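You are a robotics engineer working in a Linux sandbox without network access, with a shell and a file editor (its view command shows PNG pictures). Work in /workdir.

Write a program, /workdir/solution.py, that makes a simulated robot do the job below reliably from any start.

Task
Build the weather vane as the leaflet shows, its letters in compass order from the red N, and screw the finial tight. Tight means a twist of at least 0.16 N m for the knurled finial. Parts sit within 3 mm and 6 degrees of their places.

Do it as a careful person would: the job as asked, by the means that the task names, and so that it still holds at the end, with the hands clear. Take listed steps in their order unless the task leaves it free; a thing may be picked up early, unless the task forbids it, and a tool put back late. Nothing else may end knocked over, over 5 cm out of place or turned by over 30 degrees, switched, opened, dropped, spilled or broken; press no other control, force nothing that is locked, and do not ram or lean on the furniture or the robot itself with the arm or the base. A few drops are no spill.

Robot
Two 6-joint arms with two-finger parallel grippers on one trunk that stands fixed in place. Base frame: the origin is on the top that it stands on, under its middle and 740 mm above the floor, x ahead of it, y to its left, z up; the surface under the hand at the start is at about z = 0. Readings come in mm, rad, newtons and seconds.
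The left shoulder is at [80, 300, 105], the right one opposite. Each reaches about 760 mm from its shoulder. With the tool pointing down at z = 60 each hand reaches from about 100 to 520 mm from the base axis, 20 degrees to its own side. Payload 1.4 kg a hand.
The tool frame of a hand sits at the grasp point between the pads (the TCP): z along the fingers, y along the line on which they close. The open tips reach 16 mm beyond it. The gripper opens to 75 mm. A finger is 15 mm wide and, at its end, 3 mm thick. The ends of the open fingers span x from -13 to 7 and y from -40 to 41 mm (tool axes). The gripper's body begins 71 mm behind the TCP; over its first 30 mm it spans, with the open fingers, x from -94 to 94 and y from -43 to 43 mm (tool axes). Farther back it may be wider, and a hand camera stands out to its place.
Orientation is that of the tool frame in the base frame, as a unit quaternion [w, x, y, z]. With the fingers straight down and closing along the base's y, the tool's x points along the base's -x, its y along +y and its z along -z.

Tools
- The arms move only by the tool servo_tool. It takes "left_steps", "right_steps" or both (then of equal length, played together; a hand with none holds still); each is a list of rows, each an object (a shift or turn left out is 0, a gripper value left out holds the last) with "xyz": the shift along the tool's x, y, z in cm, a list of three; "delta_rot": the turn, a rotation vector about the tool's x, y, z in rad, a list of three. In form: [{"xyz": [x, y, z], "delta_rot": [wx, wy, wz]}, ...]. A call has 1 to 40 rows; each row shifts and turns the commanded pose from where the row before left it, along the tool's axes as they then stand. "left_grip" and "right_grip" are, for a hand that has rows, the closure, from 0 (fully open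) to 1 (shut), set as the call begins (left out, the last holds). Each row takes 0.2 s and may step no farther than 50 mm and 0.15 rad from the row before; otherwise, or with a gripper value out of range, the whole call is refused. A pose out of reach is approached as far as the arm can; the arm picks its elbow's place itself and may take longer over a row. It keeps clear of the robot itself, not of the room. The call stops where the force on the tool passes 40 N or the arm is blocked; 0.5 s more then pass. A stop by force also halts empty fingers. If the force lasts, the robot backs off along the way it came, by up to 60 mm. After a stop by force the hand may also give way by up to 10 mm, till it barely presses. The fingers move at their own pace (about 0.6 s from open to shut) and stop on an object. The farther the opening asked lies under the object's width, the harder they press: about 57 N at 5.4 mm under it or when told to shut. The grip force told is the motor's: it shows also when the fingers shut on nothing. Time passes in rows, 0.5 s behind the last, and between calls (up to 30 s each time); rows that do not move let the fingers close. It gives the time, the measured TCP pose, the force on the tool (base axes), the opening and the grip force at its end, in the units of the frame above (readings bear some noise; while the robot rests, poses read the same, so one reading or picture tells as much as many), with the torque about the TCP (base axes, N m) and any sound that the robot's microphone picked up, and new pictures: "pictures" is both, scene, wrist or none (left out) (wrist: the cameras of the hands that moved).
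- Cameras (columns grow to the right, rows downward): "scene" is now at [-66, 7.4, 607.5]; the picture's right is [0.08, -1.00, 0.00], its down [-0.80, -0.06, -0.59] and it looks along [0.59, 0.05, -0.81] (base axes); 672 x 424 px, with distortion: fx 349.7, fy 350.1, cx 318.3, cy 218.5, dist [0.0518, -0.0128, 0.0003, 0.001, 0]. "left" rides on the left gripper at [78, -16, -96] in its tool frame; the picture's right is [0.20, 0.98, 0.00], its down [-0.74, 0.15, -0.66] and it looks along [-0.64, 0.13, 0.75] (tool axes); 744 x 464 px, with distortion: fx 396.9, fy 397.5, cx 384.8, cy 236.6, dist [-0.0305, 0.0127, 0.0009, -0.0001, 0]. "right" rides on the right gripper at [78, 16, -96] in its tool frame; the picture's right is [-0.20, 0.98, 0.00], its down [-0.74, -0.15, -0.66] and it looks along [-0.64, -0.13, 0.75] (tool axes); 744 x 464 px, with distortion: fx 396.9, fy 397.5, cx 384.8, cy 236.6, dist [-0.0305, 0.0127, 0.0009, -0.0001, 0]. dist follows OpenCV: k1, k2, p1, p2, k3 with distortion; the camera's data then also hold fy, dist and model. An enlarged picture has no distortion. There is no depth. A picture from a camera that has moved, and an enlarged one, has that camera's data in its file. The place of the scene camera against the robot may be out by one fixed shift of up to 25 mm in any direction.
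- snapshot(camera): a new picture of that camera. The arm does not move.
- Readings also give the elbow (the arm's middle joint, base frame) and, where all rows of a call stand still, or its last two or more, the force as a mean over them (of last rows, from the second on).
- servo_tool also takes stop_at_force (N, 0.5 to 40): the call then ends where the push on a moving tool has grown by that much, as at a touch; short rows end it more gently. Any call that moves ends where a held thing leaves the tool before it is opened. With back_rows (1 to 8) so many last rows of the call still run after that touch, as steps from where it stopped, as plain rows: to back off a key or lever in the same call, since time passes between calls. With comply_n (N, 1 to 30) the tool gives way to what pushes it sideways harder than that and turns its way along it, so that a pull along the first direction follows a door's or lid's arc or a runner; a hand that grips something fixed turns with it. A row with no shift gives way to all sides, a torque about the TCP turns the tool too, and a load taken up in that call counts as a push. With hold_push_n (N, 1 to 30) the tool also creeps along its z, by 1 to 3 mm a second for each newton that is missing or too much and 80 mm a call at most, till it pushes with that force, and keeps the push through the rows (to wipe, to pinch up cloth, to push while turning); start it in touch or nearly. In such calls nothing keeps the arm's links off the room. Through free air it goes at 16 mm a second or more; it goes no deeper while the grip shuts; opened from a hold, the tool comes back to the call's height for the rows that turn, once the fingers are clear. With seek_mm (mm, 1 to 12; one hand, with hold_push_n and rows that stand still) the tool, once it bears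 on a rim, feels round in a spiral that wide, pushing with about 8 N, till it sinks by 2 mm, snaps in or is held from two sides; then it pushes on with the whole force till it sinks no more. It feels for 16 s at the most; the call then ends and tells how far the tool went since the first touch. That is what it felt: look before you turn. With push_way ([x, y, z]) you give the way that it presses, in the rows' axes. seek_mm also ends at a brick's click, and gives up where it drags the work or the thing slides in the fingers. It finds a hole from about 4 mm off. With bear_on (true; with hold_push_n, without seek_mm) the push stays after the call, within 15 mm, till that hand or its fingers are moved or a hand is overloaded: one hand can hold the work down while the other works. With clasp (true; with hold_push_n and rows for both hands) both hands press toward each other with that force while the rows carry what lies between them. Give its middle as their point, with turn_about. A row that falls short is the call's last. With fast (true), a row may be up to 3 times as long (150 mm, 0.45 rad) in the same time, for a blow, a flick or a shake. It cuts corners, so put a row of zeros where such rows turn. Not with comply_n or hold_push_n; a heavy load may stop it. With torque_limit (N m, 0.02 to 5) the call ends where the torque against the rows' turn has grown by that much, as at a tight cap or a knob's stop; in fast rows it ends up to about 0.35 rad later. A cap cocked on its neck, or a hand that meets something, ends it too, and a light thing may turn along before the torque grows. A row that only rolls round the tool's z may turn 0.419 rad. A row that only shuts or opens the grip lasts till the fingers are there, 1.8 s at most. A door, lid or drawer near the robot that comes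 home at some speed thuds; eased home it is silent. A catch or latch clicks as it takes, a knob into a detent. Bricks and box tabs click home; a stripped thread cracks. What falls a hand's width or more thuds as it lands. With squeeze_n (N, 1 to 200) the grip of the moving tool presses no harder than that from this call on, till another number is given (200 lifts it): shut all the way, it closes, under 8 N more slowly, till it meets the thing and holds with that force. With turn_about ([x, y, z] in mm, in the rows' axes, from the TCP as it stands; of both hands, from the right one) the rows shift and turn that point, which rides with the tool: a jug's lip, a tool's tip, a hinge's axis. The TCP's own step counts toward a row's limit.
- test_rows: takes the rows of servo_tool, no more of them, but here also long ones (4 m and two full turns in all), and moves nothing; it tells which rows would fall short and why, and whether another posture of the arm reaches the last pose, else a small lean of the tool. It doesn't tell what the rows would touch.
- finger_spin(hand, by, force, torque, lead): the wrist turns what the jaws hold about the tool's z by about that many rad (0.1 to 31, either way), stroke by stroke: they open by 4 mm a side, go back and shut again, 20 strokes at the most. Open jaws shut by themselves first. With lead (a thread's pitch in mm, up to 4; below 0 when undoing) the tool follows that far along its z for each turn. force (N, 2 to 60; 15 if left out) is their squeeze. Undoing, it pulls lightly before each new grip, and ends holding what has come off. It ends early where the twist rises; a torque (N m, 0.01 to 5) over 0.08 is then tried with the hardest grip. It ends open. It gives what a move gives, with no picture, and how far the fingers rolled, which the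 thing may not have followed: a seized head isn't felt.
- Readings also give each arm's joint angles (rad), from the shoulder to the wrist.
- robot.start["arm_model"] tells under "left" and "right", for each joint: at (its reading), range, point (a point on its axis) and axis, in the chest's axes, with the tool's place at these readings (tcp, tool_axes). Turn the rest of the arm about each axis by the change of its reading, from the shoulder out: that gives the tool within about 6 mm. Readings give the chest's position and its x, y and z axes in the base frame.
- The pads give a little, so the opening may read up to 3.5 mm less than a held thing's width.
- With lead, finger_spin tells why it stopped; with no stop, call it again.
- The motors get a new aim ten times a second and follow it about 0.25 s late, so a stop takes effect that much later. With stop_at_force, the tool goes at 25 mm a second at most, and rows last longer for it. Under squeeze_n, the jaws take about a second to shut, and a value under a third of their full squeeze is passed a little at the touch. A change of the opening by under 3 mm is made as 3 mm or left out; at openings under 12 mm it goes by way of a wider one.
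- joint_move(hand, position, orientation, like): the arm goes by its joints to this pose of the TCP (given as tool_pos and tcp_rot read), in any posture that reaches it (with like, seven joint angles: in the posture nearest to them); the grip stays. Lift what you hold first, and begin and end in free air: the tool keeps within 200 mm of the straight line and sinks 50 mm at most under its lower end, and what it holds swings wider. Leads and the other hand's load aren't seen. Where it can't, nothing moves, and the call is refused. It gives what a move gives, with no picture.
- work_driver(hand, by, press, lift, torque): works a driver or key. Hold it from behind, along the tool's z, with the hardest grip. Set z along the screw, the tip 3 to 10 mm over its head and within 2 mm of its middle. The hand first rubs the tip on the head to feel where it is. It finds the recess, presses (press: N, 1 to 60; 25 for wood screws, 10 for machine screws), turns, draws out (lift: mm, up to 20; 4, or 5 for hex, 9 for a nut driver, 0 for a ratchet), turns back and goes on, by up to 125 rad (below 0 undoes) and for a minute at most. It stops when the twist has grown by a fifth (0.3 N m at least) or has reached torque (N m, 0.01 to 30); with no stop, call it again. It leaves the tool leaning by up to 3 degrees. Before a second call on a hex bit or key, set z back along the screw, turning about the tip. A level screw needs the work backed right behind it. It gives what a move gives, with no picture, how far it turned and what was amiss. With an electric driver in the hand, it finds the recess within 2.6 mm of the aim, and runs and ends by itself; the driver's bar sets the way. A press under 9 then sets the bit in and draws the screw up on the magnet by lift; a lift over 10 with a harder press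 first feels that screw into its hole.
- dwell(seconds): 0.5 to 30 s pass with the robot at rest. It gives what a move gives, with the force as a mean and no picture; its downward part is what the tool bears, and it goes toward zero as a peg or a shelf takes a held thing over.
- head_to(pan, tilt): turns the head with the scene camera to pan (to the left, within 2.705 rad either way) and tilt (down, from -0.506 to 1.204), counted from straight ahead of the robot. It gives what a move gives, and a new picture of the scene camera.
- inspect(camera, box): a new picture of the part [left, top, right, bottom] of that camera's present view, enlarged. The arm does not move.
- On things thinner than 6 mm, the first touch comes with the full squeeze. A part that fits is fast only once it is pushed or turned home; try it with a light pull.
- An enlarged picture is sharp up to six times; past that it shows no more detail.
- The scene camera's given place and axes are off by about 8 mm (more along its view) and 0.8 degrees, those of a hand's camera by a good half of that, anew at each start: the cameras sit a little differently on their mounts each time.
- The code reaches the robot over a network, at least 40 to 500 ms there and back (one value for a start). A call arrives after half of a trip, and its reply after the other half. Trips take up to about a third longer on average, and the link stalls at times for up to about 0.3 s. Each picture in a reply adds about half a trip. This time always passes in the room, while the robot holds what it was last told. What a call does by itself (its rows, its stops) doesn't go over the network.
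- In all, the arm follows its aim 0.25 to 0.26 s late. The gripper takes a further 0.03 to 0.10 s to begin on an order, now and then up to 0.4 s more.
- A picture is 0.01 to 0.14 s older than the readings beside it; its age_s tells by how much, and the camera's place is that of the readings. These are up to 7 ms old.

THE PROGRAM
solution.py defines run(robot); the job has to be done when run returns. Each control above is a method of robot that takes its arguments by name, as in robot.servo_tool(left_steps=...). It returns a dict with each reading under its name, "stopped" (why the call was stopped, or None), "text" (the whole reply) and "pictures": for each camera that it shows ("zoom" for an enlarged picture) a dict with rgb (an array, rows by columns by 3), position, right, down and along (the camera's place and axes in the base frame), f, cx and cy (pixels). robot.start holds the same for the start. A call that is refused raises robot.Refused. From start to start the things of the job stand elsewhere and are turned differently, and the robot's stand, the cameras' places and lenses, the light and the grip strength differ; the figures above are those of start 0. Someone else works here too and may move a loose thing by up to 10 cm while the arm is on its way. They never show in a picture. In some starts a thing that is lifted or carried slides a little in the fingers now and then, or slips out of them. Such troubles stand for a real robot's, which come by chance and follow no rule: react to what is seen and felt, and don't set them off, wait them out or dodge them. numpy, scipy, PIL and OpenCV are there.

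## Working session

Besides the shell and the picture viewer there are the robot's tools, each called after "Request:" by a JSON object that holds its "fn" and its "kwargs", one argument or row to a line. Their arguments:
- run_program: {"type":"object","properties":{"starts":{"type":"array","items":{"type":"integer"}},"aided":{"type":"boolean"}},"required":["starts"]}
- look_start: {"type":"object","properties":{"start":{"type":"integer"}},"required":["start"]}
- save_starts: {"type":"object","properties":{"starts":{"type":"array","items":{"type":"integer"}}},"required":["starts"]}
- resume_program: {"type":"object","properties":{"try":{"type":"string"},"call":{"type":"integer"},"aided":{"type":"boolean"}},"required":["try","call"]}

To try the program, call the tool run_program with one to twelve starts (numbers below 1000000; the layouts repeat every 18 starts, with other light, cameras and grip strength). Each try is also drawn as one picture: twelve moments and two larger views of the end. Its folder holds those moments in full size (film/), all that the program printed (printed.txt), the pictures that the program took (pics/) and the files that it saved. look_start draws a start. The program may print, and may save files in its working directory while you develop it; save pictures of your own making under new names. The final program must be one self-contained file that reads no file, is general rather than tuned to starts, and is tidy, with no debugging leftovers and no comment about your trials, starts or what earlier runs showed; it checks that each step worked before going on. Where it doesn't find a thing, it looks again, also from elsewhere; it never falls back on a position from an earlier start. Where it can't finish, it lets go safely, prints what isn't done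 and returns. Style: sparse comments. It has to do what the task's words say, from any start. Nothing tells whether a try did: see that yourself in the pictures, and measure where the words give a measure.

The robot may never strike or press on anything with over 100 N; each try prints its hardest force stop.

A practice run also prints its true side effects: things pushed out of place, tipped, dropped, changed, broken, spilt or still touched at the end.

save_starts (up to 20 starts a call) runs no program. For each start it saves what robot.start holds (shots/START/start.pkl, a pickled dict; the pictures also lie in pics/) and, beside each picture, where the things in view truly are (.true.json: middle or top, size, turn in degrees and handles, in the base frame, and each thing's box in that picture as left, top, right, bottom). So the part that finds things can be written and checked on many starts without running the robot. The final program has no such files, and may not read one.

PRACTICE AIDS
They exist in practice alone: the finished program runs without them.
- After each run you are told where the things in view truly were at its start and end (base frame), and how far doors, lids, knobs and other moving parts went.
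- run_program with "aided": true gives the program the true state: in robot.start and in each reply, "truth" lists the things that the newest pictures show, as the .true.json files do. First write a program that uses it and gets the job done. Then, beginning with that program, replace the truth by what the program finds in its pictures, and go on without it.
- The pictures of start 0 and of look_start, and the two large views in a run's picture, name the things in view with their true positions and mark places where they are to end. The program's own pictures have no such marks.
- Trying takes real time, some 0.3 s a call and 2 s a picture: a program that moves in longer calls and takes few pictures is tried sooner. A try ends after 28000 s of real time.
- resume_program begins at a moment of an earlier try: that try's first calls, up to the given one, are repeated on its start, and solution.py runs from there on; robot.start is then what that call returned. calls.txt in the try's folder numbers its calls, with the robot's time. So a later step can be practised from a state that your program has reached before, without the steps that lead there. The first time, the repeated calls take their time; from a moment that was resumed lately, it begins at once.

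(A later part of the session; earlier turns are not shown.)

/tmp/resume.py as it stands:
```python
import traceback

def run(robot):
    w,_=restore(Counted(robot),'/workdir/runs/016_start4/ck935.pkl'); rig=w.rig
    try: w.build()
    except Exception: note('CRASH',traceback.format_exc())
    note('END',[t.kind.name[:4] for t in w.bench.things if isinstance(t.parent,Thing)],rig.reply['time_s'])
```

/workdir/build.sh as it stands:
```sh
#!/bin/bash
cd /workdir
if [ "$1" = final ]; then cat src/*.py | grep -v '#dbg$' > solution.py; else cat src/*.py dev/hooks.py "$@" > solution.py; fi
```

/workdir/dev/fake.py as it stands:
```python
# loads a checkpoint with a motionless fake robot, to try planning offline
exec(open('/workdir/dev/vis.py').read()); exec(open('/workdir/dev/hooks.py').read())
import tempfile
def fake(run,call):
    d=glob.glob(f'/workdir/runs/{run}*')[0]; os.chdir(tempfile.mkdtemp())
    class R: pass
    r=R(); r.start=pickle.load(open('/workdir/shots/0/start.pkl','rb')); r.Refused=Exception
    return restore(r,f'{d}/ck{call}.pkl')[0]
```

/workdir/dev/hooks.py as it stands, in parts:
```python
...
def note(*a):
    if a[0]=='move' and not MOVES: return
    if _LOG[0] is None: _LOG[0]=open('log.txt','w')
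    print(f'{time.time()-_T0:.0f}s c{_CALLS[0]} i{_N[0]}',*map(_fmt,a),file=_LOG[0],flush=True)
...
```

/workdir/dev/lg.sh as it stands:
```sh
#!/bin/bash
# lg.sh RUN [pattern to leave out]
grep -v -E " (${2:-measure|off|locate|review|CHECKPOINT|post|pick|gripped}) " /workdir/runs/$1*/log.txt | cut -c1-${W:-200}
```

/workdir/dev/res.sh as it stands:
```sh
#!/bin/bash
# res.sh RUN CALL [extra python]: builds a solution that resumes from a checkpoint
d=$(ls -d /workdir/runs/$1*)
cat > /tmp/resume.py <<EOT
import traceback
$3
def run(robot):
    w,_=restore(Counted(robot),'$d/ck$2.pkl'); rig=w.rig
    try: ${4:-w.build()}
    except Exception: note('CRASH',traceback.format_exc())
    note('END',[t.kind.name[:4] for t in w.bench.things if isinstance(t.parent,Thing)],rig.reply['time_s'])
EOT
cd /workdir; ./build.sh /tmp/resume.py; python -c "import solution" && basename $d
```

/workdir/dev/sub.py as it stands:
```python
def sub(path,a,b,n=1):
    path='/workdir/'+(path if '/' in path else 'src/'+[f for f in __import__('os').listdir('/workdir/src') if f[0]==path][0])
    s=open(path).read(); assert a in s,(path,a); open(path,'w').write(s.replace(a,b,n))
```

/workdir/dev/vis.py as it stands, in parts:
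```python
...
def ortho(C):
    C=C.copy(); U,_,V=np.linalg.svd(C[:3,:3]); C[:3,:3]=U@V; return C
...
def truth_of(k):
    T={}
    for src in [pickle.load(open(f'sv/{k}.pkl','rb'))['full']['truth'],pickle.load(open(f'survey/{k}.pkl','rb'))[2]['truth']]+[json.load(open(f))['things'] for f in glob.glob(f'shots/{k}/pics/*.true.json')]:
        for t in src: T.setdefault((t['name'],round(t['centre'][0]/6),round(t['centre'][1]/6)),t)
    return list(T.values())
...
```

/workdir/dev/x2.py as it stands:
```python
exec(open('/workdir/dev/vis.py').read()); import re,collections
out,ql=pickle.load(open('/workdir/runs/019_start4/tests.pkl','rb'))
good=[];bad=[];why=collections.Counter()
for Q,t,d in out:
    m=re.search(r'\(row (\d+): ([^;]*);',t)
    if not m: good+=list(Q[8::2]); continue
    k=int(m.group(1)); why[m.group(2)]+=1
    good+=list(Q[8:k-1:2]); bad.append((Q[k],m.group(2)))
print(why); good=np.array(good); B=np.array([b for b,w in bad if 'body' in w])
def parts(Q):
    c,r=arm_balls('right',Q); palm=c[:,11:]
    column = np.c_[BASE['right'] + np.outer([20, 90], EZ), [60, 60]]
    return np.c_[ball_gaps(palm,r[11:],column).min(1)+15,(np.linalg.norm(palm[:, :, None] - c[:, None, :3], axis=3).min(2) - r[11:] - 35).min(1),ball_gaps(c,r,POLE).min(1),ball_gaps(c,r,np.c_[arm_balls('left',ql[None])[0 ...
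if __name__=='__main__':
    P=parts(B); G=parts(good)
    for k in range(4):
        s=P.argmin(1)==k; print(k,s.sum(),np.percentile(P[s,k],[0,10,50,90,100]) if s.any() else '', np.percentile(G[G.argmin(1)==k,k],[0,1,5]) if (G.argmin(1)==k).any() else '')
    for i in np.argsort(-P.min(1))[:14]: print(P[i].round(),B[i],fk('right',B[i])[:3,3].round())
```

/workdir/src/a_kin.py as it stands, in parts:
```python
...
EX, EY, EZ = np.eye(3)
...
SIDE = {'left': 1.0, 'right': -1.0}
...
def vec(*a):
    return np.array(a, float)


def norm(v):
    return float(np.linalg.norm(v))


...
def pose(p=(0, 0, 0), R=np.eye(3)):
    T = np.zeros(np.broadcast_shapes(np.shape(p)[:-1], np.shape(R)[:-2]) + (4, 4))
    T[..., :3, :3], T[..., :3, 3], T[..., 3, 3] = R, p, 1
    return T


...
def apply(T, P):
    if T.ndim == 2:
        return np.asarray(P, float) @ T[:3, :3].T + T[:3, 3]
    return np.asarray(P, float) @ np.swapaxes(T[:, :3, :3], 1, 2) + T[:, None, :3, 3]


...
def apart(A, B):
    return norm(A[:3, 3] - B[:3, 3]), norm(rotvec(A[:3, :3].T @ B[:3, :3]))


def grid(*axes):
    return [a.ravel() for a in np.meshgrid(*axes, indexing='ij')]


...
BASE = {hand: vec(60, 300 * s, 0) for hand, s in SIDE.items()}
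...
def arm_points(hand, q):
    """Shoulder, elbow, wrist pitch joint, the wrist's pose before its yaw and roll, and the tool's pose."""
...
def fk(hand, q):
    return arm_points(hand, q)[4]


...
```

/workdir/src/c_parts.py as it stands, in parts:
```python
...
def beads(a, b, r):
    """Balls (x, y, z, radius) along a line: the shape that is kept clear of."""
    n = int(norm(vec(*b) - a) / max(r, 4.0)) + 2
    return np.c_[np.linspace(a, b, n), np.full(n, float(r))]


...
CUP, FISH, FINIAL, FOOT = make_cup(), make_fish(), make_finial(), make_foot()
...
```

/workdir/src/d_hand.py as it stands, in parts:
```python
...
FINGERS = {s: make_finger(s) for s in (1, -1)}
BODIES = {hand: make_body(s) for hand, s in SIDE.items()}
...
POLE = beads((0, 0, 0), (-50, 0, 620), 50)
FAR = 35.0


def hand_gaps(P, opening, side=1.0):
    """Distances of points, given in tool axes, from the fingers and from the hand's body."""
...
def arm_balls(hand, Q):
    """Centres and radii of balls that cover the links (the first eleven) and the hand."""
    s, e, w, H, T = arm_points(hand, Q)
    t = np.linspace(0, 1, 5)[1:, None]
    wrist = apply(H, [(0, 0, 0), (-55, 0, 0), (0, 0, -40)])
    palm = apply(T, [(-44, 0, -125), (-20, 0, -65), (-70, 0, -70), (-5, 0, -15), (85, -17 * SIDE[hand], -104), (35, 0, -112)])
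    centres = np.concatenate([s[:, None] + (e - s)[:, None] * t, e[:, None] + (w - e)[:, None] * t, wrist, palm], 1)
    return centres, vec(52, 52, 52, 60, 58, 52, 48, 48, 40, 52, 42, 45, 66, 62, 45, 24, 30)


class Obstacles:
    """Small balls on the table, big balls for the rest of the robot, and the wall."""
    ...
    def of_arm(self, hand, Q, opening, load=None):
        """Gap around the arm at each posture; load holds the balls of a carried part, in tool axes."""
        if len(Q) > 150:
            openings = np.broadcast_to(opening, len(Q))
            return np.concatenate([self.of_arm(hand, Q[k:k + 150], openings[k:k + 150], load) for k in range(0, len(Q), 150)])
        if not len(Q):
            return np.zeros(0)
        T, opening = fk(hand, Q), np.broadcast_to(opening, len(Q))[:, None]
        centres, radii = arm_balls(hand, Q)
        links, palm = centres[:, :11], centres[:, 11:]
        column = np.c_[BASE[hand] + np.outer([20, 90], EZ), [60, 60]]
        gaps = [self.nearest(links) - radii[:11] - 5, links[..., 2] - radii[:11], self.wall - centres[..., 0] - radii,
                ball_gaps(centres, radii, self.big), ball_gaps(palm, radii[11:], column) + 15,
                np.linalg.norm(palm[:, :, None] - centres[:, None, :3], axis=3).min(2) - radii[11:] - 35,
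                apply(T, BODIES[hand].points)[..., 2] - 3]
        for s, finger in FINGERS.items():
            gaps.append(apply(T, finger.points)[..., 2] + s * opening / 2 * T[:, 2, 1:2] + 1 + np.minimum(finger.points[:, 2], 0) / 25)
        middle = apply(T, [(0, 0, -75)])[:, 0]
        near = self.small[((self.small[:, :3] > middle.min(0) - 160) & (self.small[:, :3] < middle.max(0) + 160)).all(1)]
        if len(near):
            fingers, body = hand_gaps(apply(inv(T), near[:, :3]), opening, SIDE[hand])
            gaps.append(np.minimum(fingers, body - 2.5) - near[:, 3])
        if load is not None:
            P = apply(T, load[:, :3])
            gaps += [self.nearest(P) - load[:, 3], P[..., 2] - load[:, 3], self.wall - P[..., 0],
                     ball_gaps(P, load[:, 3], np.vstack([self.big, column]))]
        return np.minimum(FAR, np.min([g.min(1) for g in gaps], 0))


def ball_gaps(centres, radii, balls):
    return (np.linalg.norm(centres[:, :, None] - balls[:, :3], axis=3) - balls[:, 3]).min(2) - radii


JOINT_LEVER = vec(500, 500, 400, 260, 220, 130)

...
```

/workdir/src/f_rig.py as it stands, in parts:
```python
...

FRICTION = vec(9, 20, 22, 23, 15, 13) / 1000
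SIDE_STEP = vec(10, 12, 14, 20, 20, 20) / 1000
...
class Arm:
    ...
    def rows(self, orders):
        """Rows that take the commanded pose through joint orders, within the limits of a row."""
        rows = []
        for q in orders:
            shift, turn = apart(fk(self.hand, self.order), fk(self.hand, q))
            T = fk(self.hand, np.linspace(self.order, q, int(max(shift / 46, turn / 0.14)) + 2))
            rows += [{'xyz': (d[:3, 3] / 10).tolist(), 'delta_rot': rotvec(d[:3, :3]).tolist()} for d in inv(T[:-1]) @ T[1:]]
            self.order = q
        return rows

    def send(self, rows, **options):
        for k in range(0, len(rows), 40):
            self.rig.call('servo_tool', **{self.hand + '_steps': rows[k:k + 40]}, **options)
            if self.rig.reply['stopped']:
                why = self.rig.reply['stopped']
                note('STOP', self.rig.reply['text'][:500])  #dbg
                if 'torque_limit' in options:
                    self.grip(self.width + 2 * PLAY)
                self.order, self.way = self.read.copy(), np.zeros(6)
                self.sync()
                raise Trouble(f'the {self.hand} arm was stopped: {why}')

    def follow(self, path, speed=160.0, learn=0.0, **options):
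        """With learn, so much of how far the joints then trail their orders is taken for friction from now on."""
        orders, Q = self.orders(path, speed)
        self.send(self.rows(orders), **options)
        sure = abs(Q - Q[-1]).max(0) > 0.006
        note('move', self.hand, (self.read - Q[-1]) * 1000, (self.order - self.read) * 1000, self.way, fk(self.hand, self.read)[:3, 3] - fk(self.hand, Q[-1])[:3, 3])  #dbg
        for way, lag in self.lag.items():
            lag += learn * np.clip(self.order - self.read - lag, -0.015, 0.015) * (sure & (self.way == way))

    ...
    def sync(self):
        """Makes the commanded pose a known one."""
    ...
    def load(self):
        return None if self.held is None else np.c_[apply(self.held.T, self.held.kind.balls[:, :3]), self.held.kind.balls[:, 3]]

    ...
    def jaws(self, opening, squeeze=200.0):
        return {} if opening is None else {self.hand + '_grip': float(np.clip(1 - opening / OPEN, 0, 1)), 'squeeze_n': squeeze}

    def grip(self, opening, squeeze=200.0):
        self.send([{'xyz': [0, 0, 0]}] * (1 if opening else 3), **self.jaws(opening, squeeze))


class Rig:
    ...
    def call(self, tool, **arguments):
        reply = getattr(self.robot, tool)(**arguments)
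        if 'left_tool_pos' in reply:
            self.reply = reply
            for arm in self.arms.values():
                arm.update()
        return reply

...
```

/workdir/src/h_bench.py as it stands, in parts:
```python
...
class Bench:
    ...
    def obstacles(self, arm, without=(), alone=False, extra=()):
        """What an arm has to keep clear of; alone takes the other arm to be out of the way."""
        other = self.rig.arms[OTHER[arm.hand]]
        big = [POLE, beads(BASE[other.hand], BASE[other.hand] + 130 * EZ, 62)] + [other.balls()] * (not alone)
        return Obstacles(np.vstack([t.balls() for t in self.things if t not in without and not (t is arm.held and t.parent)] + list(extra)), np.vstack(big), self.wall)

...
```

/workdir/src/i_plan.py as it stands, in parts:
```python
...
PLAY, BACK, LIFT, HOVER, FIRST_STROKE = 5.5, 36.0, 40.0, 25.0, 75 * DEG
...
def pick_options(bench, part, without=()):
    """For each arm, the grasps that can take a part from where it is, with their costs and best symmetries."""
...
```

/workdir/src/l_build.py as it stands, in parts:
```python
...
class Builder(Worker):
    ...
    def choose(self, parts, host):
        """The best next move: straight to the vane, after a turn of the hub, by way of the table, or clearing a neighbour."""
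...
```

```bash
cd /workdir && cat > /tmp/e3.py <<'EOF'
exec(open('/workdir/dev/sub.py').read())
sub('d', """ball_gaps(centres, radii, self.big), ball_gaps(palm, radii[11:], column) + 15,
                np.linalg.norm(palm[:, :, None] - centres[:, None, :3], axis=3).min(2) - radii[11:] - 35,
""", """ball_gaps(centres, radii, self.big), ball_gaps(palm, FROM_COLUMN, column * (1, 1, 1, 0)),
                from_line(palm, centres[:, 0], centres[:, 3]) - FROM_UPPER_ARM,
""")
sub('d', "np.outer([20, 90], EZ), [60, 60]]", "np.outer([20, 60, 100], EZ), [60, 60, 60]]")
sub('d', "(-70, 0, -70), (-5, 0, -15), (85", "(-70, 0, -70), (0, 0, -5), (85")
sub('d', "FAR = 35.0\n", "FAR = 35.0\n# how near the robot lets the six points of a hand come to the axes of its own arm\nFROM_UPPER_ARM, FROM_COLUMN = vec(112, 124, 104, 104, 64, 85), vec(116, 128, 122, 104, 68, 87)\n")
sub('d', "JOINT_LEVER = vec", '''def from_line(P, a, b):
    P, d = P - a[:, None], (b - a)[:, None]
    return np.linalg.norm(P - d * np.clip((P * d).sum(2) / (d * d).sum(2), -0.34, 1)[..., None], axis=2)


JOINT_LEVER = vec''')
sub('f', """            shift, turn = apart(fk(self.hand, self.order), fk(self.hand, q))
            T = fk(self.hand, np.linspace(self.order, q, int(max(shift / 46, turn / 0.14)) + 2))
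""", """            T = fk(self.hand, np.linspace(self.order, q, 2))
            while np.max([np.divide(apart(A, B), (48, 0.145)) for A, B in zip(T, T[1:])]) > 1:
                T = fk(self.hand, np.linspace(self.order, q, len(T) + 1))
""")
s = open('/workdir/src/f_rig.py').read()
a, b = s.index("    def send("), s.index("    def follow(")
s = s[:a] + '''    def send(self, rows, **options):
        why = None
        for k in range(0, len(rows), 40):
            try:
                why = why or self.rig.call('servo_tool', **{self.hand + '_steps': rows[k:k + 40]}, **options)['stopped']
            except self.rig.robot.Refused as refusal:
                why = str(refusal)
        if why or abs(self.order - self.read).max() > 0.17:
            note('STOP', why, self.order, self.read, self.rig.reply[self.hand + '_wrist_torque'])  #dbg
            if 'torque_limit' in options:
                self.rig.call('servo_tool', **{self.hand + '_steps': STILL}, **self.jaws(self.width + 2 * PLAY))
            self.order, self.way = self.read.copy(), np.zeros(6)
            self.sync()
            raise Stopped(f'the {self.hand} arm did not get where it was sent: {why}')

''' + s[b:]
s = s.replace('''FRICTION = vec''', '''class Stopped(Trouble):
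    """A move ended early."""


STILL = [{'xyz': [0, 0, 0]}]
FRICTION = vec''').replace("[{'xyz': [0, 0, 0]}] * (1 if", "STILL * (1 if")
open('/workdir/src/f_rig.py', 'w').write(s)
EOF
python /tmp/e3.py; cat > /tmp/t.py <<'EOF'
__name__='x'; exec(open('/workdir/dev/x2.py').read())
ob=Obstacles(np.array([[2000,0,0,1.],[2000,1,0,1.],[2000,2,0,1.]]),np.array([[2000,0,0,1.]]),2000)
P=parts(B); G=parts(good); print(np.sort(ob.of_arm('right',B[P[:,2]>20],40.)).round()); print(np.percentile(ob.of_arm('right',good[(G[:,2]>20)&(G[:,:2].min(1)<70)],40.),[0,2,10,30]))
O=np.array([b for b,w in bad if 'other' in w]); print(np.sort(parts(O)[:,3]).round(), np.sort(P[:,2:].min(1)).round()[-30:])
exec(open('/workdir/dev/fake.py').read())
w=fake('016',935); b=w.bench
fish=[t for t in b.things if t.kind is FISH][0]; fin=[t for t in b.things if t.kind is FINIAL][0]
fish.parent=b.foot; fish.T=pose(214*EZ); print(fin.T)
for T in (fin.T,np.array([[0.67,-0.58,-0.47,145.32],[0.43,0.82,-0.38,-362.72],[0.6,0.06,0.8,6.1],[0,0,0,1]])):
    fin.T=ortho(T); print([(o[0].hand,len(o[1]),o[3].min()) for o in pick_options(b,fin)]); p=w.choose([fin],b.foot); print(p.cost,p.cost<1e9 and (p.arm.hand,p.site.way))
EOF
python /tmp/t.py
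```

```text
Counter({"the arm would meet the robot's body": 128, 'the arm would meet the other arm': 24})
[-34. -29. -27. -21. -20. -16. -16. -15. -14. -14. -13. -12. -11. -11. -11. -10. -10.  -9.  -8.  -8.  -6.  -6.  -6.  -5.  -5.   0.   1.   2.   6.  19.  20.  27.  35.]
[-37.21 -17.67  -6.29   7.52]
[-72. -63. -45. -42. -41. -40. -39. -38. -38. -37. -34. -31. -30. -29. -29. -28. -27. -23. -23. -22. -17.  -7.   6.  17.] [ 40.  41.  42.  49.  49.  59.  70.  93.  95.  95. 101. 118. 159. 161. 170. 171. 177. 180. 182. 184. 186. 187. 195. 198. 203. 205. 205. 211. 214. 241.]
[[  -0.      0.12    0.99  150.81]
 [  -0.     -0.99    0.12 -305.85]
 [   1.      0.      0.     14.01]
 [   0.      0.      0.      1.  ]]
[]
inf False
[]
inf False
```

```bash
cd /workdir && grep -n "def truth_of" -A12 dev/vis.py; cat dev/p2.py; cat > /tmp/t.py <<'EOF'
exec(open('/workdir/dev/vis.py').read())
for k in range(18):
    L=[]
    for t in truth_of(k):
        m=np.array(t['middle']); d=min(norm((m-BASE[h])[:2]) for h in SIDE); 
        if d<175 or norm(m[:2])<170: L.append(f"{t['name'][-12:]}({m[0]:.0f},{m[1]:.0f}) d{d:.0f}")
    print(k,L)
EOF
python /tmp/t.py
```

```text
43:def truth_of(k):
44-    T={}
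45-    for src in [pickle.load(open(f'sv/{k}.pkl','rb'))['full']['truth'],pickle.load(open(f'survey/{k}.pkl','rb'))[2]['truth']]+[json.load(open(f))['things'] for f in glob.glob(f'shots/{k}/pics/*.true.json')]:
46-        for t in src: T.setdefault((t['name'],round(t['centre'][0]/6),round(t['centre'][1]/6)),t)
47-    return list(T.values())
48-def tune(p,st,cost,n=8):
49-    p=np.array(p,float); st=np.array(st,float); best=cost(p)
50-    for it in range(n):
51-        for j in range(len(p)):
52-            for s in (1,-1):
53-                moved=False
54-                while st[j]:
55-                    q=p.copy(); q[j]+=s*st[j]; c=cost(q)
exec(open('/workdir/dev/p1.py').read().split("if __name__")[0])
def note(*a): pass
def lean(T): return round(math.degrees(math.acos(-T[2,2])))
if __name__=='__main__':
  for k in map(int,sys.argv[1:]):
    b=load(k); w=Builder(FR,b); out=[]; T0=time.time()
    for step in range(40):
        host,kinds=w.due()
        if not kinds: break
        parts=[t for t in b.on(None) if t.kind in kinds]
        if not parts:
            t=Thing(kinds[0],w.sites(kinds[0],host)[0].seat); t.parent=host; b.things.append(t); out.append('-'); continue
        t0=time.time(); w.round+=1; p=w.choose(parts,host); dt=time.time()-t0
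        if not np.isfinite(p.cost):
            out.append(f'NONE:{kinds[0].name[:5]}'); t=parts[0]; t.T=w.sites(t.kind,host)[0].seat; t.parent=host; continue
        if p.turn:
            s=w.choose_sweep(host,p.turn); out.append(f'T{s.turn/DEG:.0f}/{p.turn/DEG:.0f}({s.cost:.0f})'); host.T=host.T@pose(R=rz(s.turn or p.turn)); continue
        out.append(f"{'>' if p.site.way=='lay' else ''}{p.part.kind.name[:3]}{p.arm.hand[0].upper()}{p.cost:.0f}"+(f'h{p.height:.0f}' if p.height>5 else '')+(f'[{dt:.0f}s]' if dt>8 else ''))
        p.part.T,p.part.parent=p.site.seat,(None if p.site.way=='lay' else host)
    s=plan_strokes(b,b.on(b.foot)[-1])
    print(k,b.foot.T[:2,3].round(),f'{time.time()-T0:.0f}s',' '.join(out),'|',f'{s.arm.hand[0]} {s.cost:.1f} {s.turn/DEG:.0f}deg lean{lean(s.grasp)}' if np.isfinite(s.cost) else 'NOSTROKE',flush=True)Traceback (most recent call last):
  File "/tmp/t.py", line 5, in <module>
    m=np.array(t['middle']); d=min(norm((m-BASE[h])[:2]) for h in SIDE);
               ~^^^^^^^^^^
KeyError: 'middle'
```

```bash
cd /workdir && sed -i "s/t\['middle'\]/t['centre']/" /tmp/t.py && python /tmp/t.py; cat dev/p1.py | head -20; python - <<'EOF'
exec(open('/workdir/dev/vis.py').read())
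import itertools
ims=[]
for f in ['runs/016_start4/film/01_67s.png','runs/018_start4/film/00_1295s.png']:
    im=cv2.imread(f); print(im.shape)
g=sorted(glob.glob('runs/016_start4/pics/0[12]*_zoom.png')); print(g)
EOF
```

```text
0 ['long sleeve(152,165) d163', 'urled finial(109,-124) d183']
1 []
2 []
3 ['four-way hub(80,95) d206', 'east letter(177,372) d137', 'wind cup(212,-249) d160']
4 ['urled finial(172,-302) d112']
5 ['long sleeve(105,70) d234', 'four-way hub(97,137) d167', 'hree-way hub(167,-188) d155']
6 ['east letter(198,202) d169', 'wind cup(176,-300) d116']
7 ['long sleeve(106,116) d190', 'hree-way hub(155,-194) d142']
8 ['wind cup(145,50) d264']
9 ['er vane foot(154,71) d248', 'long sleeve(186,230) d144']
10 ['four-way hub(142,181) d145', 'wind cup(187,-233) d144']
11 ['long sleeve(115,-74) d233']
12 ['four-way hub(170,352) d122']
13 ['four-way hub(147,38) d276', 'east letter(216,337) d160', 'wind cup(200,-275) d142']
14 ['long sleeve(185,-229) d144', 'east letter(188,230) d146', 'wind cup(204,-371) d161']
15 ['wind cup(185,-322) d127']
16 ['four-way hub(209,375) d167']
17 ['long sleeve(214,313) d155']
exec(open('/workdir/dev/vis.py').read())
KINDS={k.name:k for k in [LONG_SLEEVE,BRASS_SLEEVE,HUB4,HUB3,CUP,FISH,FINIAL,FOOT,LETTER_RACK,CUP_RACK,LEAFLET]+LETTERS}
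class FA:
    def __init__(s,h): s.hand=h; s.held=None
    def error(s,q): return 0*q
    def balls(s): return np.zeros((0,4))
class FR: arms={h:FA(h) for h in SIDE}
def load(k):
    wall,cam,L=pickle.load(open(f'sv/found{k}.pkl','rb')); b=Bench(FR); b.wall=wall
    b.things=[Thing(KINDS[n],T) for n,T,q in L]; b.foot=b.things[0]; return b
def desc(p):
    if p.arm is None: return 'NONE'
    T=p.part.world()@p.symmetry@p.grasp; U=p.site.goal(p.height)@p.grasp
    f=lambda T:f"lean {math.degrees(math.acos(-T[2,2])):.0f} q {np.round(ik(p.arm.hand,T),1)}"
    return f"{p.arm.hand[0]} c {p.cost:.1f} w {p.width:.0f} h {p.height:.0f} | {f(T)} | {f(U)}"
if __name__=='__main__':
  for k in map(int,sys.argv[1:]):
    b=load(k); print(k,b.foot.T[:3,3]); z=COLLAR; done=[]
    for kind in (LONG_SLEEVE,HUB4,'L',LONG_SLEEVE,HUB3,'C',BRASS_SLEEVE,FISH,FINIAL):
        if kind in 'LC' if isinstance(kind,str) else False:
(400, 640, 3)
(400, 640, 3)
['runs/016_start4/pics/016_zoom.png', 'runs/016_start4/pics/018_zoom.png', 'runs/016_start4/pics/022_zoom.png', 'runs/016_start4/pics/023_zoom.png', 'runs/016_start4/pics/024_zoom.png', 'runs/016_start4/pics/025_zoom.png', 'runs/016_start4/pics/026_zoom.png', 'runs/016_start4/pics/027_zoom.png', 'runs/016_start4/pics/028_zoom.png', 'runs/016_start4/pics/029_zoom.png']
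```

```bash
cd /workdir && cat > /tmp/t.py <<'EOF'
__name__='x'; exec(open('/workdir/dev/x2.py').read())
P=parts(B); G=parts(good); B=B[(P[:,2]>20)&(P[:,:2].min(1)<100)]; good=good[(G[:,2]>20)&(G[:,:2].min(1)<70)]; print(len(B),len(good))
F=np.vstack([f.P[::12]+(0,s*37.5,0) for s,f in FINGERS.items()]); pcs=BODIES['right'].pieces
groups=[F[F[:,2]>-30],F[F[:,2]<=-30],np.vstack([p.points for p in pcs[:3]]+[beads((6,-50,-62),(6,50,-62),5)[:,:3],beads((6,-50,-89),(6,50,-89),5)[:,:3],beads((-98,-50,-62),(-98,50,-62),5)[:,:3]]),pcs[3].points]
def seg(P,a,b):
    d=b-a; t=np.clip(((P-a[:,None])*d[:,None]).sum(2)/(d*d).sum(1)[:,None],0,1); return np.linalg.norm(P-a[:,None]-t[...,None]*d[:,None],axis=2).min(1)
def feats(Q):
    s,e,w,H,T=arm_points('right',Q); b=np.tile(BASE['right'],(len(Q),1))
    return np.array([seg(apply(T,g),b,b+60*EZ) for g in groups]).T,np.array([seg(apply(T,g),s,e) for g in groups]).T
fb,fg=feats(B),feats(good)
print('good min col',np.sort(fg[0],0)[:4].round().T,'upper',np.sort(fg[1],0)[:4].round().T)
for i in np.argsort(np.minimum(fb[0].min(1),fb[1].min(1))): print(fb[0][i].round(),fb[1][i].round(),B[i])
EOF
python /tmp/t.py
```

```text
Counter({"the arm would meet the robot's body": 128, 'the arm would meet the other arm': 24})
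30 211
good min col [[62. 78. 91. 92.]
 [53. 58. 62. 68.]
 [62. 62. 65. 73.]
 [52. 62. 66. 72.]] upper [[61. 67. 71. 76.]
 [49. 53. 55. 62.]
 [44. 49. 67. 68.]
 [28. 35. 38. 43.]]
[ 56.  84. 108. 122.] [57. 60. 72. 26.] [ 0.52 -0.06  2.37  1.32  0.04 -0.33]
[102. 114. 127. 105.] [86. 86. 88. 29.] [ 0.63 -0.42  2.37  1.28  0.33  0.28]
[ 99. 103. 118. 118.] [72. 70. 76. 30.] [-0.58 -0.63  2.38  1.29 -0.43 -0.07]
[ 73.  97. 117. 103.] [101. 100. 105.  30.] [0.13 0.28 2.32 1.22 0.3  0.05]
[ 71.  79.  94. 101.] [95. 86. 87. 32.] [ 0.85  0.12  2.44  1.14 -0.44 -0.03]
[116. 119. 130. 100.] [105. 100. 102.  33.] [-0.23 -0.25  2.37  1.11  0.18 -0.23]
[ 34.  54.  79. 112.] [59. 49. 58. 61.] [ 0.51  0.19  2.44  1.2   0.06 -0.63]
[ 95. 113. 122. 101.] [102. 101. 100.  34.] [0.54 0.03 2.37 1.17 0.06 0.11]
[102. 111. 116.  71.] [105.  96.  96.  34.] [-1.12  0.21  2.4   1.19 -0.62 -0.8 ]
[171. 167. 164.  82.] [154. 140. 133.  34.] [-0.06 -0.39  2.43  0.9  -0.42 -0.22]
[143. 143. 145.  84.] [116. 107. 105.  36.] [ 1.45 -0.76  2.44  1.03  0.07  0.16]
[130. 128. 130.  68.] [113.  95.  93.  36.] [ 0.82 -0.1   2.41  1.22 -0.82 -1.03]
[122.  56.  52. 217.] [115.  54.  37. 171.] [ 0.16 -0.09  2.68  1.17  0.87 -1.58]
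[139. 140. 149. 104.] [118. 114. 115.  38.] [ 0.09 -0.4   2.33  1.13  0.37 -0.01]
[151. 150. 156. 105.] [132. 125. 126.  40.] [-0.44 -0.29  2.3   1.16  0.64  0.17]
[72. 85. 90. 76.] [75. 67. 63. 40.] [ 0.81 -0.17  2.49  1.28  0.5   0.68]
[ 79.  80. 102. 161.] [57. 43. 58. 89.] [ 1.41 -0.32  2.43  1.33  0.37 -0.68]
[ 86.  73.  88. 165.] [ 81.  45.  59. 127.] [-0.84 -0.6   2.57  1.09 -0.29  0.91]
[168. 155. 150.  68.] [144. 121. 109.  45.] [ 0.71 -0.8   2.56  0.87  0.8   0.53]
[ 92.  95. 116. 136.] [78. 72. 84. 45.] [-0.6  -0.04  2.32  1.28  0.42 -0.29]
[ 96.  82. 101. 218.] [ 75.  46.  70. 165.] [ 0.68 -0.69  2.52  1.27 -0.54  1.14]
[170. 158. 147.  47.] [163. 138. 123.  48.] [ 0.31 -0.18  2.58  0.75  0.92  0.39]
[118. 108. 109.  47.] [109.  82.  74.  62.] [0.33 0.07 2.51 1.26 0.96 1.24]
[103.  96.  97.  71.] [107.  80.  71.  50.] [ 1.51 -0.6   2.63  0.9   0.    0.38]
[ 68.  76. 100. 129.] [60. 51. 65. 95.] [ 0.86 -0.14  2.39  1.24 -0.14 -1.01]
[190. 165. 151.  63.] [178. 145. 114.  53.] [-0.64 -0.82  2.76  0.43 -0.03 -0.19]
[ 72.  81. 104. 122.] [60. 56. 67. 55.] [-0.81 -0.22  2.39  1.24  0.14 -0.5 ]
[104.  79. 103. 159.] [105.  65.  68.  90.] [-0.53 -0.33  2.64  1.11  0.81 -0.76]
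[ 97.  97. 111. 138.] [78. 68. 75. 77.] [ 1.29 -0.43  2.4   1.19 -0.38  0.29]
[100.  91. 111. 211.] [ 90.  75. 101. 142.] [ 1.29  0.15  2.37  1.32  0.56 -1.01]
```

```bash
cd /workdir && cat > /tmp/e4.py <<'EOF'
exec(open('/workdir/dev/sub.py').read())
sub('d', """ball_gaps(centres, radii, self.big), ball_gaps(palm, FROM_COLUMN, column * (1, 1, 1, 0)),
                from_line(palm, centres[:, 0], centres[:, 3]) - FROM_UPPER_ARM,
""", """ball_gaps(centres, radii, self.big), body_gaps(hand, Q, opening),
""")
sub('d', """        links, palm = centres[:, :11], centres[:, 11:]
        column = np.c_[BASE[hand] + np.outer([20, 60, 100], EZ), [60, 60, 60]]
""", """        links = centres[:, :11]
""")
sub('d', "ball_gaps(P, load[:, 3], np.vstack([self.big, column]))]", "ball_gaps(P, load[:, 3], np.vstack([self.big, COLUMNS]))]")
sub('d', "# how near the robot lets the six points of a hand come to the axes of its own arm\nFROM_UPPER_ARM, FROM_COLUMN = vec(112, 124, 104, 104, 64, 85), vec(116, 128, 122, 104, 68, 87)\n",
 "COLUMNS = np.vstack([beads(base + 20 * EZ, base + 110 * EZ, 52) for base in BASE.values()])\n")
s = open('/workdir/src/d_hand.py').read()
a, b = s.index("def from_line("), s.index("JOINT_LEVER = vec")
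s = s[:a] + '''def from_line(P, a, b):
    P, d = P - a[..., None, :], (b - a)[..., None, :]
    return np.linalg.norm(P - d * np.clip((P * d).sum(-1) / (d * d).sum(-1), 0, 1)[..., None], axis=-1)


def body_gaps(hand, Q, opening):
    """How much nearer the robot would let a hand come to its own upper arm and to the bases."""
    shoulder, elbow, _, _, T = arm_points(hand, Q)
    gaps = np.full((len(Q), 1), FAR)
    near = np.min([np.linalg.norm(T[:, :2, 3] - base[:2], axis=1) for base in BASE.values()], 0) < 300
    if near.any():
        lens = BODIES[hand].pieces[3].points
        finger = vec((7, 3, 16), (-5, 3, 16), (7, 7, -10), (-27, 7, -10), (7, 18, -37), (-51, 18, -37), (-93, 27, -51))
        body = np.stack(grid((-98, -46, 6), (-50, 0, 50), (-62, -89)), 1)
        P = [apply(T[near], finger * (1, s, 1)) + s * (opening[near] / 2 * T[near, :3, 1])[:, None] for s in (1, -1)]
        P = np.concatenate(P + [apply(T[near], np.vstack([body, lens]))], 1)
        limit = np.r_[np.full(P.shape[1] - len(lens), 52), np.full(len(lens), 44)]
        lines = [from_line(P, shoulder[near], elbow[near]) - limit]
        for base in BASE.values():
            lines += [from_line(P, base, base + 100 * EZ) - limit - 16, from_line(P, base - 85 * EY, base + 85 * EY) - 52]
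        gaps[near, 0] = np.min(lines, (0, 2))
    return gaps


''' + s[b:]
open('/workdir/src/d_hand.py', 'w').write(s)
sub('h', "BASE[other.hand] + 130 * EZ, 62)]", "BASE[other.hand] + 130 * EZ, 25)]")
EOF
python /tmp/e4.py; cat > /tmp/t.py <<'EOF'
__name__='x'; exec(open('/workdir/dev/x2.py').read())
ob=Obstacles(np.array([[2000,0,0,1.],[2000,1,0,1.],[2000,2,0,1.]]),np.array([[2000,0,0,1.]]),2000)
P=parts(B); G=parts(good); g=lambda Q:body_gaps('right',Q,np.full((len(Q),1),75.))[:,0]; print(np.sort(g(B[P[:,2]>20])).round()); print(np.percentile(g(good[(G[:,2]>20)&(G[:,:2].min(1)<70)]),[0,2,10,30]))
exec(open('/workdir/dev/fake.py').read())
w=fake('016',935); b=w.bench
fish=[t for t in b.things if t.kind is FISH][0]; fin=[t for t in b.things if t.kind is FINIAL][0]
fish.parent=b.foot; fish.T=pose(214*EZ)
for T in (fin.T,np.array([[0.67,-0.58,-0.47,145.32],[0.43,0.82,-0.38,-362.72],[0.6,0.06,0.8,6.1],[0,0,0,1]])):
    fin.T=ortho(T); t=time.time(); print([(o[0].hand,len(o[1]),o[3].min()) for o in pick_options(b,fin)]); p=w.choose([fin],b.foot); print(p.cost,p.cost<1e9 and (p.arm.hand,p.site.way),time.time()-t)
EOF
python /tmp/t.py
```

```text
Counter({"the arm would meet the robot's body": 128, 'the arm would meet the other arm': 24})
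[-43. -39. -38. -26. -22. -18. -17. -15. -14. -14. -13. -13. -11. -10. -10. -10. -10.  -8.  -8.  -6.  -4.  -4.  -3.  -2.   1.   1.   2.   3.   4.   6.   7.  10.  11.]
[-15.77  -8.59   4.35  17.32]
[('right', 2, np.float64(13.296761638813315))]
14.80309013986866 ('right', 'screw') 0.14946269989013672
[('right', 22, np.float64(3.692233200215899))]
14.382696450395398 ('right', 'lay') 2.3635988235473633
```

```bash
cd /workdir && grep CHECKPOINT runs/018_start4/log.txt; dev/res.sh 018 995
```

```text
0s c935 i0 CHECKPOINT 935
69s c995 i17 CHECKPOINT 995
91s c1013 i18 CHECKPOINT 1013
103s c1019 i24 CHECKPOINT 1019
018_start4
```

Request:
{"fn": "resume_program", "kwargs": {
  "try": "018_start4",
  "call": 995
}}

```text
start 4: the program ran to its end; ended at 1701 s after 146 calls; force stops 0; side effects: none; picture: runs/020_start4/film.png
truly, at the start (base frame, mm): weather vane foot middle [516.0, -132.0, 126.0], turned 170.0 degrees; long sleeve middle [315.0, -174.0, 25.0], turned -97.0 degrees; four-way hub middle [379.0, -200.0, 11.0], turned 179.0 degrees; north letter middle [358.0, 162.0, 44.0], turned 109.0 degrees; east letter middle [237.0, 120.0, 44.0], turned 109.0 degrees; south letter middle [418.0, 183.0, 44.0], turned 109.0 degrees; west letter middle [297.0, 141.0, 44.0], turned 109.0 degrees; long sleeve middle [415.0, -17.0, 25.0], turned 124.0 degrees; three-way hub middle [327.0, -46.0, 11.0], turned 56.0 degrees; wind cup middle [263.0, -431.0, 9.0], turned 73.0 degrees; wind cup middle [207.0, -56.0, 9.0], turned -157.0 degrees; wind cup middle [572.0, -320.0, 9.0], turned -119.0 degrees; brass sleeve middle [253.0, -213.0, 20.0], turned 79.0 degrees; copper fish pointer middle [453.0, -452.0, 16.0], turned 0.0 degrees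; knurled finial middle [172.0, -302.0, 14.0], turned 7.0 degrees; wind cup rack middle [413.0, -373.0, 22.0], turned -89.0 degrees
truly, at the end (base frame, mm): weather vane foot middle [516.0, -132.0, 126.0], turned 170.0 degrees; long sleeve middle [516.0, -133.0, 127.0], turned -16.0 degrees; four-way hub middle [516.0, -132.0, 91.0], turned -39.0 degrees; north letter middle [563.0, -171.0, 114.0], turned -39.0 degrees; east letter middle [478.0, -179.0, 114.0], turned -129.0 degrees; south letter middle [469.0, -94.0, 114.0], turned 141.0 degrees; west letter middle [554.0, -85.0, 114.0], turned 51.0 degrees; long sleeve middle [516.0, -133.0, 55.0], turned 120.0 degrees; three-way hub middle [516.0, -136.0, 163.0], turned -88.0 degrees; wind cup middle [469.0, -101.0, 178.0], turned 152.0 degrees; wind cup middle [512.0, -189.0, 178.0], turned -88.0 degrees; wind cup middle [567.0, -107.0, 178.0], turned 32.0 degrees; brass sleeve middle [516.0, -133.0, 194.0], turned 30.0 degrees; copper fish pointer middle [509.0, -133.0, 227.0], turned 4.0 degrees; knurled finial middle [516.0, -132.0, 266.0], turned 144.0 degrees; letter rack middle [334.0, 133.0, 16.0], turned 109.0 degrees
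```

```bash
cd /workdir && dev/lg.sh 020 'review|measure|locate|post'; cat runs/020_start4/printed.txt | head
```

```text
0s c995 i0 CHECKPOINT 995
8s c998 i1 examine finial (0.81 0.81 0.81 0.33 0.82 0.22 0.17 0.82 0.82 0.36 0.29 0.31 0.3) [2.57 0.95] [150 -304.8 16.2] [1 0.02 0.01]
8s c998 i2 CHECKPOINT 998
8s c998 i2 PLAN finial right screw 12.2 28 0 0
21s c1013 i8 pick miss [-0.75 0.28 -1.29]
22s c1015 i8 width 26.7 [0.41 -0.05 0.39]
25s c1018 i9 DELIVER screw 1.32 0
32s c1024 i11 off [2.65 2.49 5.74] [-0.57 -2 0.41] [0.22 0.18 0.14]
36s c1028 i12 off [1.21 4.83 4.1] [0.91 0.12 -1.27] [0.23 0.19 0.16]
40s c1032 i13 off [0.36 1.34 3.8] [0.36 -0.33 -0.48] [0.23 0.19 0.16]
43s c1036 i14 off [-0.87 0.25 4.71] [0.08 -0.31 0.05] [0.23 0.18 0.16]
47s c1040 i15 off [0.27 -0.56 -3.19] [0.54 -0.25 0.02] [0.24 0.19 0.21]
59s c1046 i16 seated finial 0.84 [-0.01 -0.07 0.3] [1.45 0.87 1.94]
59s c1046 i16 CHECKPOINT 1046
59s c1046 i16 STROKES right 11.2 78 234
70s c1059 i21 pick miss [0.38 -1.09 -0.5]
73s c1064 i22 finial 8.81 [519.9 -133.4 0] [0.16 0.11 0.59]
77s c1068 i23 finial 8.63 [519.6 -133.3 0] [0.17 0.12 0.6]
80s c1072 i24 finial 8.8 [519.3 -133.2 0] [0.17 0.14 0.6]
84s c1076 i25 finial 8.5 [519.3 -133.2 0] [0.15 0.14 0.26]
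86s c1077 i25 gripped 27.1 (-0.04 -0.06 -0.07) (-8.6 0.7 -0.3)
93s c1078 i25 stroke 0 (0.02 -0.07 0.08) (-7 -5.5 -0.8) [-1.98 10.2 -1.6 9.64 9.3 1.95] None False
98s c1081 i25 gripped 27.6 (-0.02 0.01 -0.08) (-0.7 1.8 1.1)
105s c1082 i25 stroke 1 (0.03 0.01 0.08) (-5.7 -5.8 0.1) [-1.91 11.3 2.59 3.46 14.3 2.03] None False
109s c1085 i25 gripped 26.8 (-0.09 -0.04 -0.11) (-4.2 1.1 0.5)
117s c1086 i25 stroke 2 (0.18 -0.01 0.08) (-2.4 -3.1 -0.1) [-1.91 -7.45 38.2 -25.4 11.4 -8.98] None False
121s c1089 i25 gripped 27.4 (-0.01 -0.09 -0.05) (-4.4 0.2 -0.3)
127s c1090 i25 stroke 3 (0.02 -0.06 0.13) (-6.6 -5.2 0.4) [-0.77 -3.92 32.4 -15 12.4 -1.84] None False
132s c1095 i26 finial 7.5 [519.6 -133.3 0] [0.15 0.14 0.26]
134s c1096 i26 gripped 27.4 (-0.08 -0.07 -0.06) (-1.7 0.6 -0.2)
140s c1097 i26 stroke 4 (0.09 0.04 0.13) (-6.8 -6 0) [-2.08 -0.64 27.6 -12.8 9.28 -5.1] None False
145s c1100 i26 gripped 26.8 (-0.04 -0.11 -0.07) (-6.7 0.9 0)
151s c1101 i26 stroke 5 (0.03 0.07 0.07) (-6.7 -6.4 -0.4) [-0.2 2.18 20.3 -0.75 9.82 2.76] None False
155s c1104 i26 gripped 27.3 (0.02 -0.05 -0.05) (-9 0.2 0.2)
161s c1105 i26 stroke 6 (0.05 0.09 0.08) (-6.6 -5.8 -0.3) [2.08 1.51 17.9 3.5 13 6.03] None False
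165s c1108 i26 gripped 27.3 (0.06 -0.11 -0.06) (-8.6 0.4 0.1)
171s c1109 i26 stroke 7 (0.1 0.04 0.09) (-6.4 -5.5 -0.5) [-1.33 -9.14 40.5 -17.3 5.12 -7.35] None False
177s c1114 i27 finial 6.39 [519.4 -133.2 0] [0.16 0.14 0.24]
179s c1115 i27 gripped 27.1 (-0.04 -0.12 -0.05) (-9.2 0.4 -0.8)
186s c1116 i27 stroke 8 (0.05 0 0.1) (-7.2 -6.3 0) [-0.82 3.12 16.6 2.24 8.07 6.14] None False
191s c1119 i27 gripped 27.4 (0 -0.08 -0.12) (-8 0.2 -0.4)
197s c1120 i27 stroke 9 (0.08 0 0.13) (-5.9 -6.2 0.2) [1.24 -4.43 28.8 -9.79 12.7 2.18] None False
202s c1123 i27 gripped 27.1 (0.03 -0.05 -0.05) (-8.7 -1 -0.6)
209s c1124 i27 stroke 10 (0.1 -0.1 0.1) (-5.4 -5.5 1) [0.47 -2.06 22.6 -4.37 10.2 -0.57] None False
213s c1127 i27 gripped 27.1 (0.01 -0.05 -0.06) (-6.5 -0.2 -0.4)
220s c1128 i27 stroke 11 (0.11 0 0.1) (-7.8 -6 -1) [0.93 -3.91 26.9 -3.55 8.53 6.88] None False
226s c1133 i28 finial 5.1 [518.8 -133.1 0] [0.16 0.14 0.27]
227s c1134 i28 gripped 27.4 (0.01 -0.07 -0.1) (-8.4 1 -0.1)
234s c1135 i28 stroke 12 (0.12 0.07 0.08) (-7 -6.3 0.4) [2.14 -11.1 38.3 -12.1 11.3 3.05] None False
238s c1138 i28 gripped 26.8 (-0.07 -0.1 -0.08) (-5.7 0.3 0.1)
245s c1139 i28 stroke 13 (0.09 0.03 0.13) (-5.4 -6.2 0.3) [0.66 -7.6 33.6 -5.2 3.98 2.58] None False
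247s c1141 i28 CHECKPOINT 1141
247s c1141 i28 END (nort west east sout long long four fish bras fini wind thre wind wind) 1700.7
```

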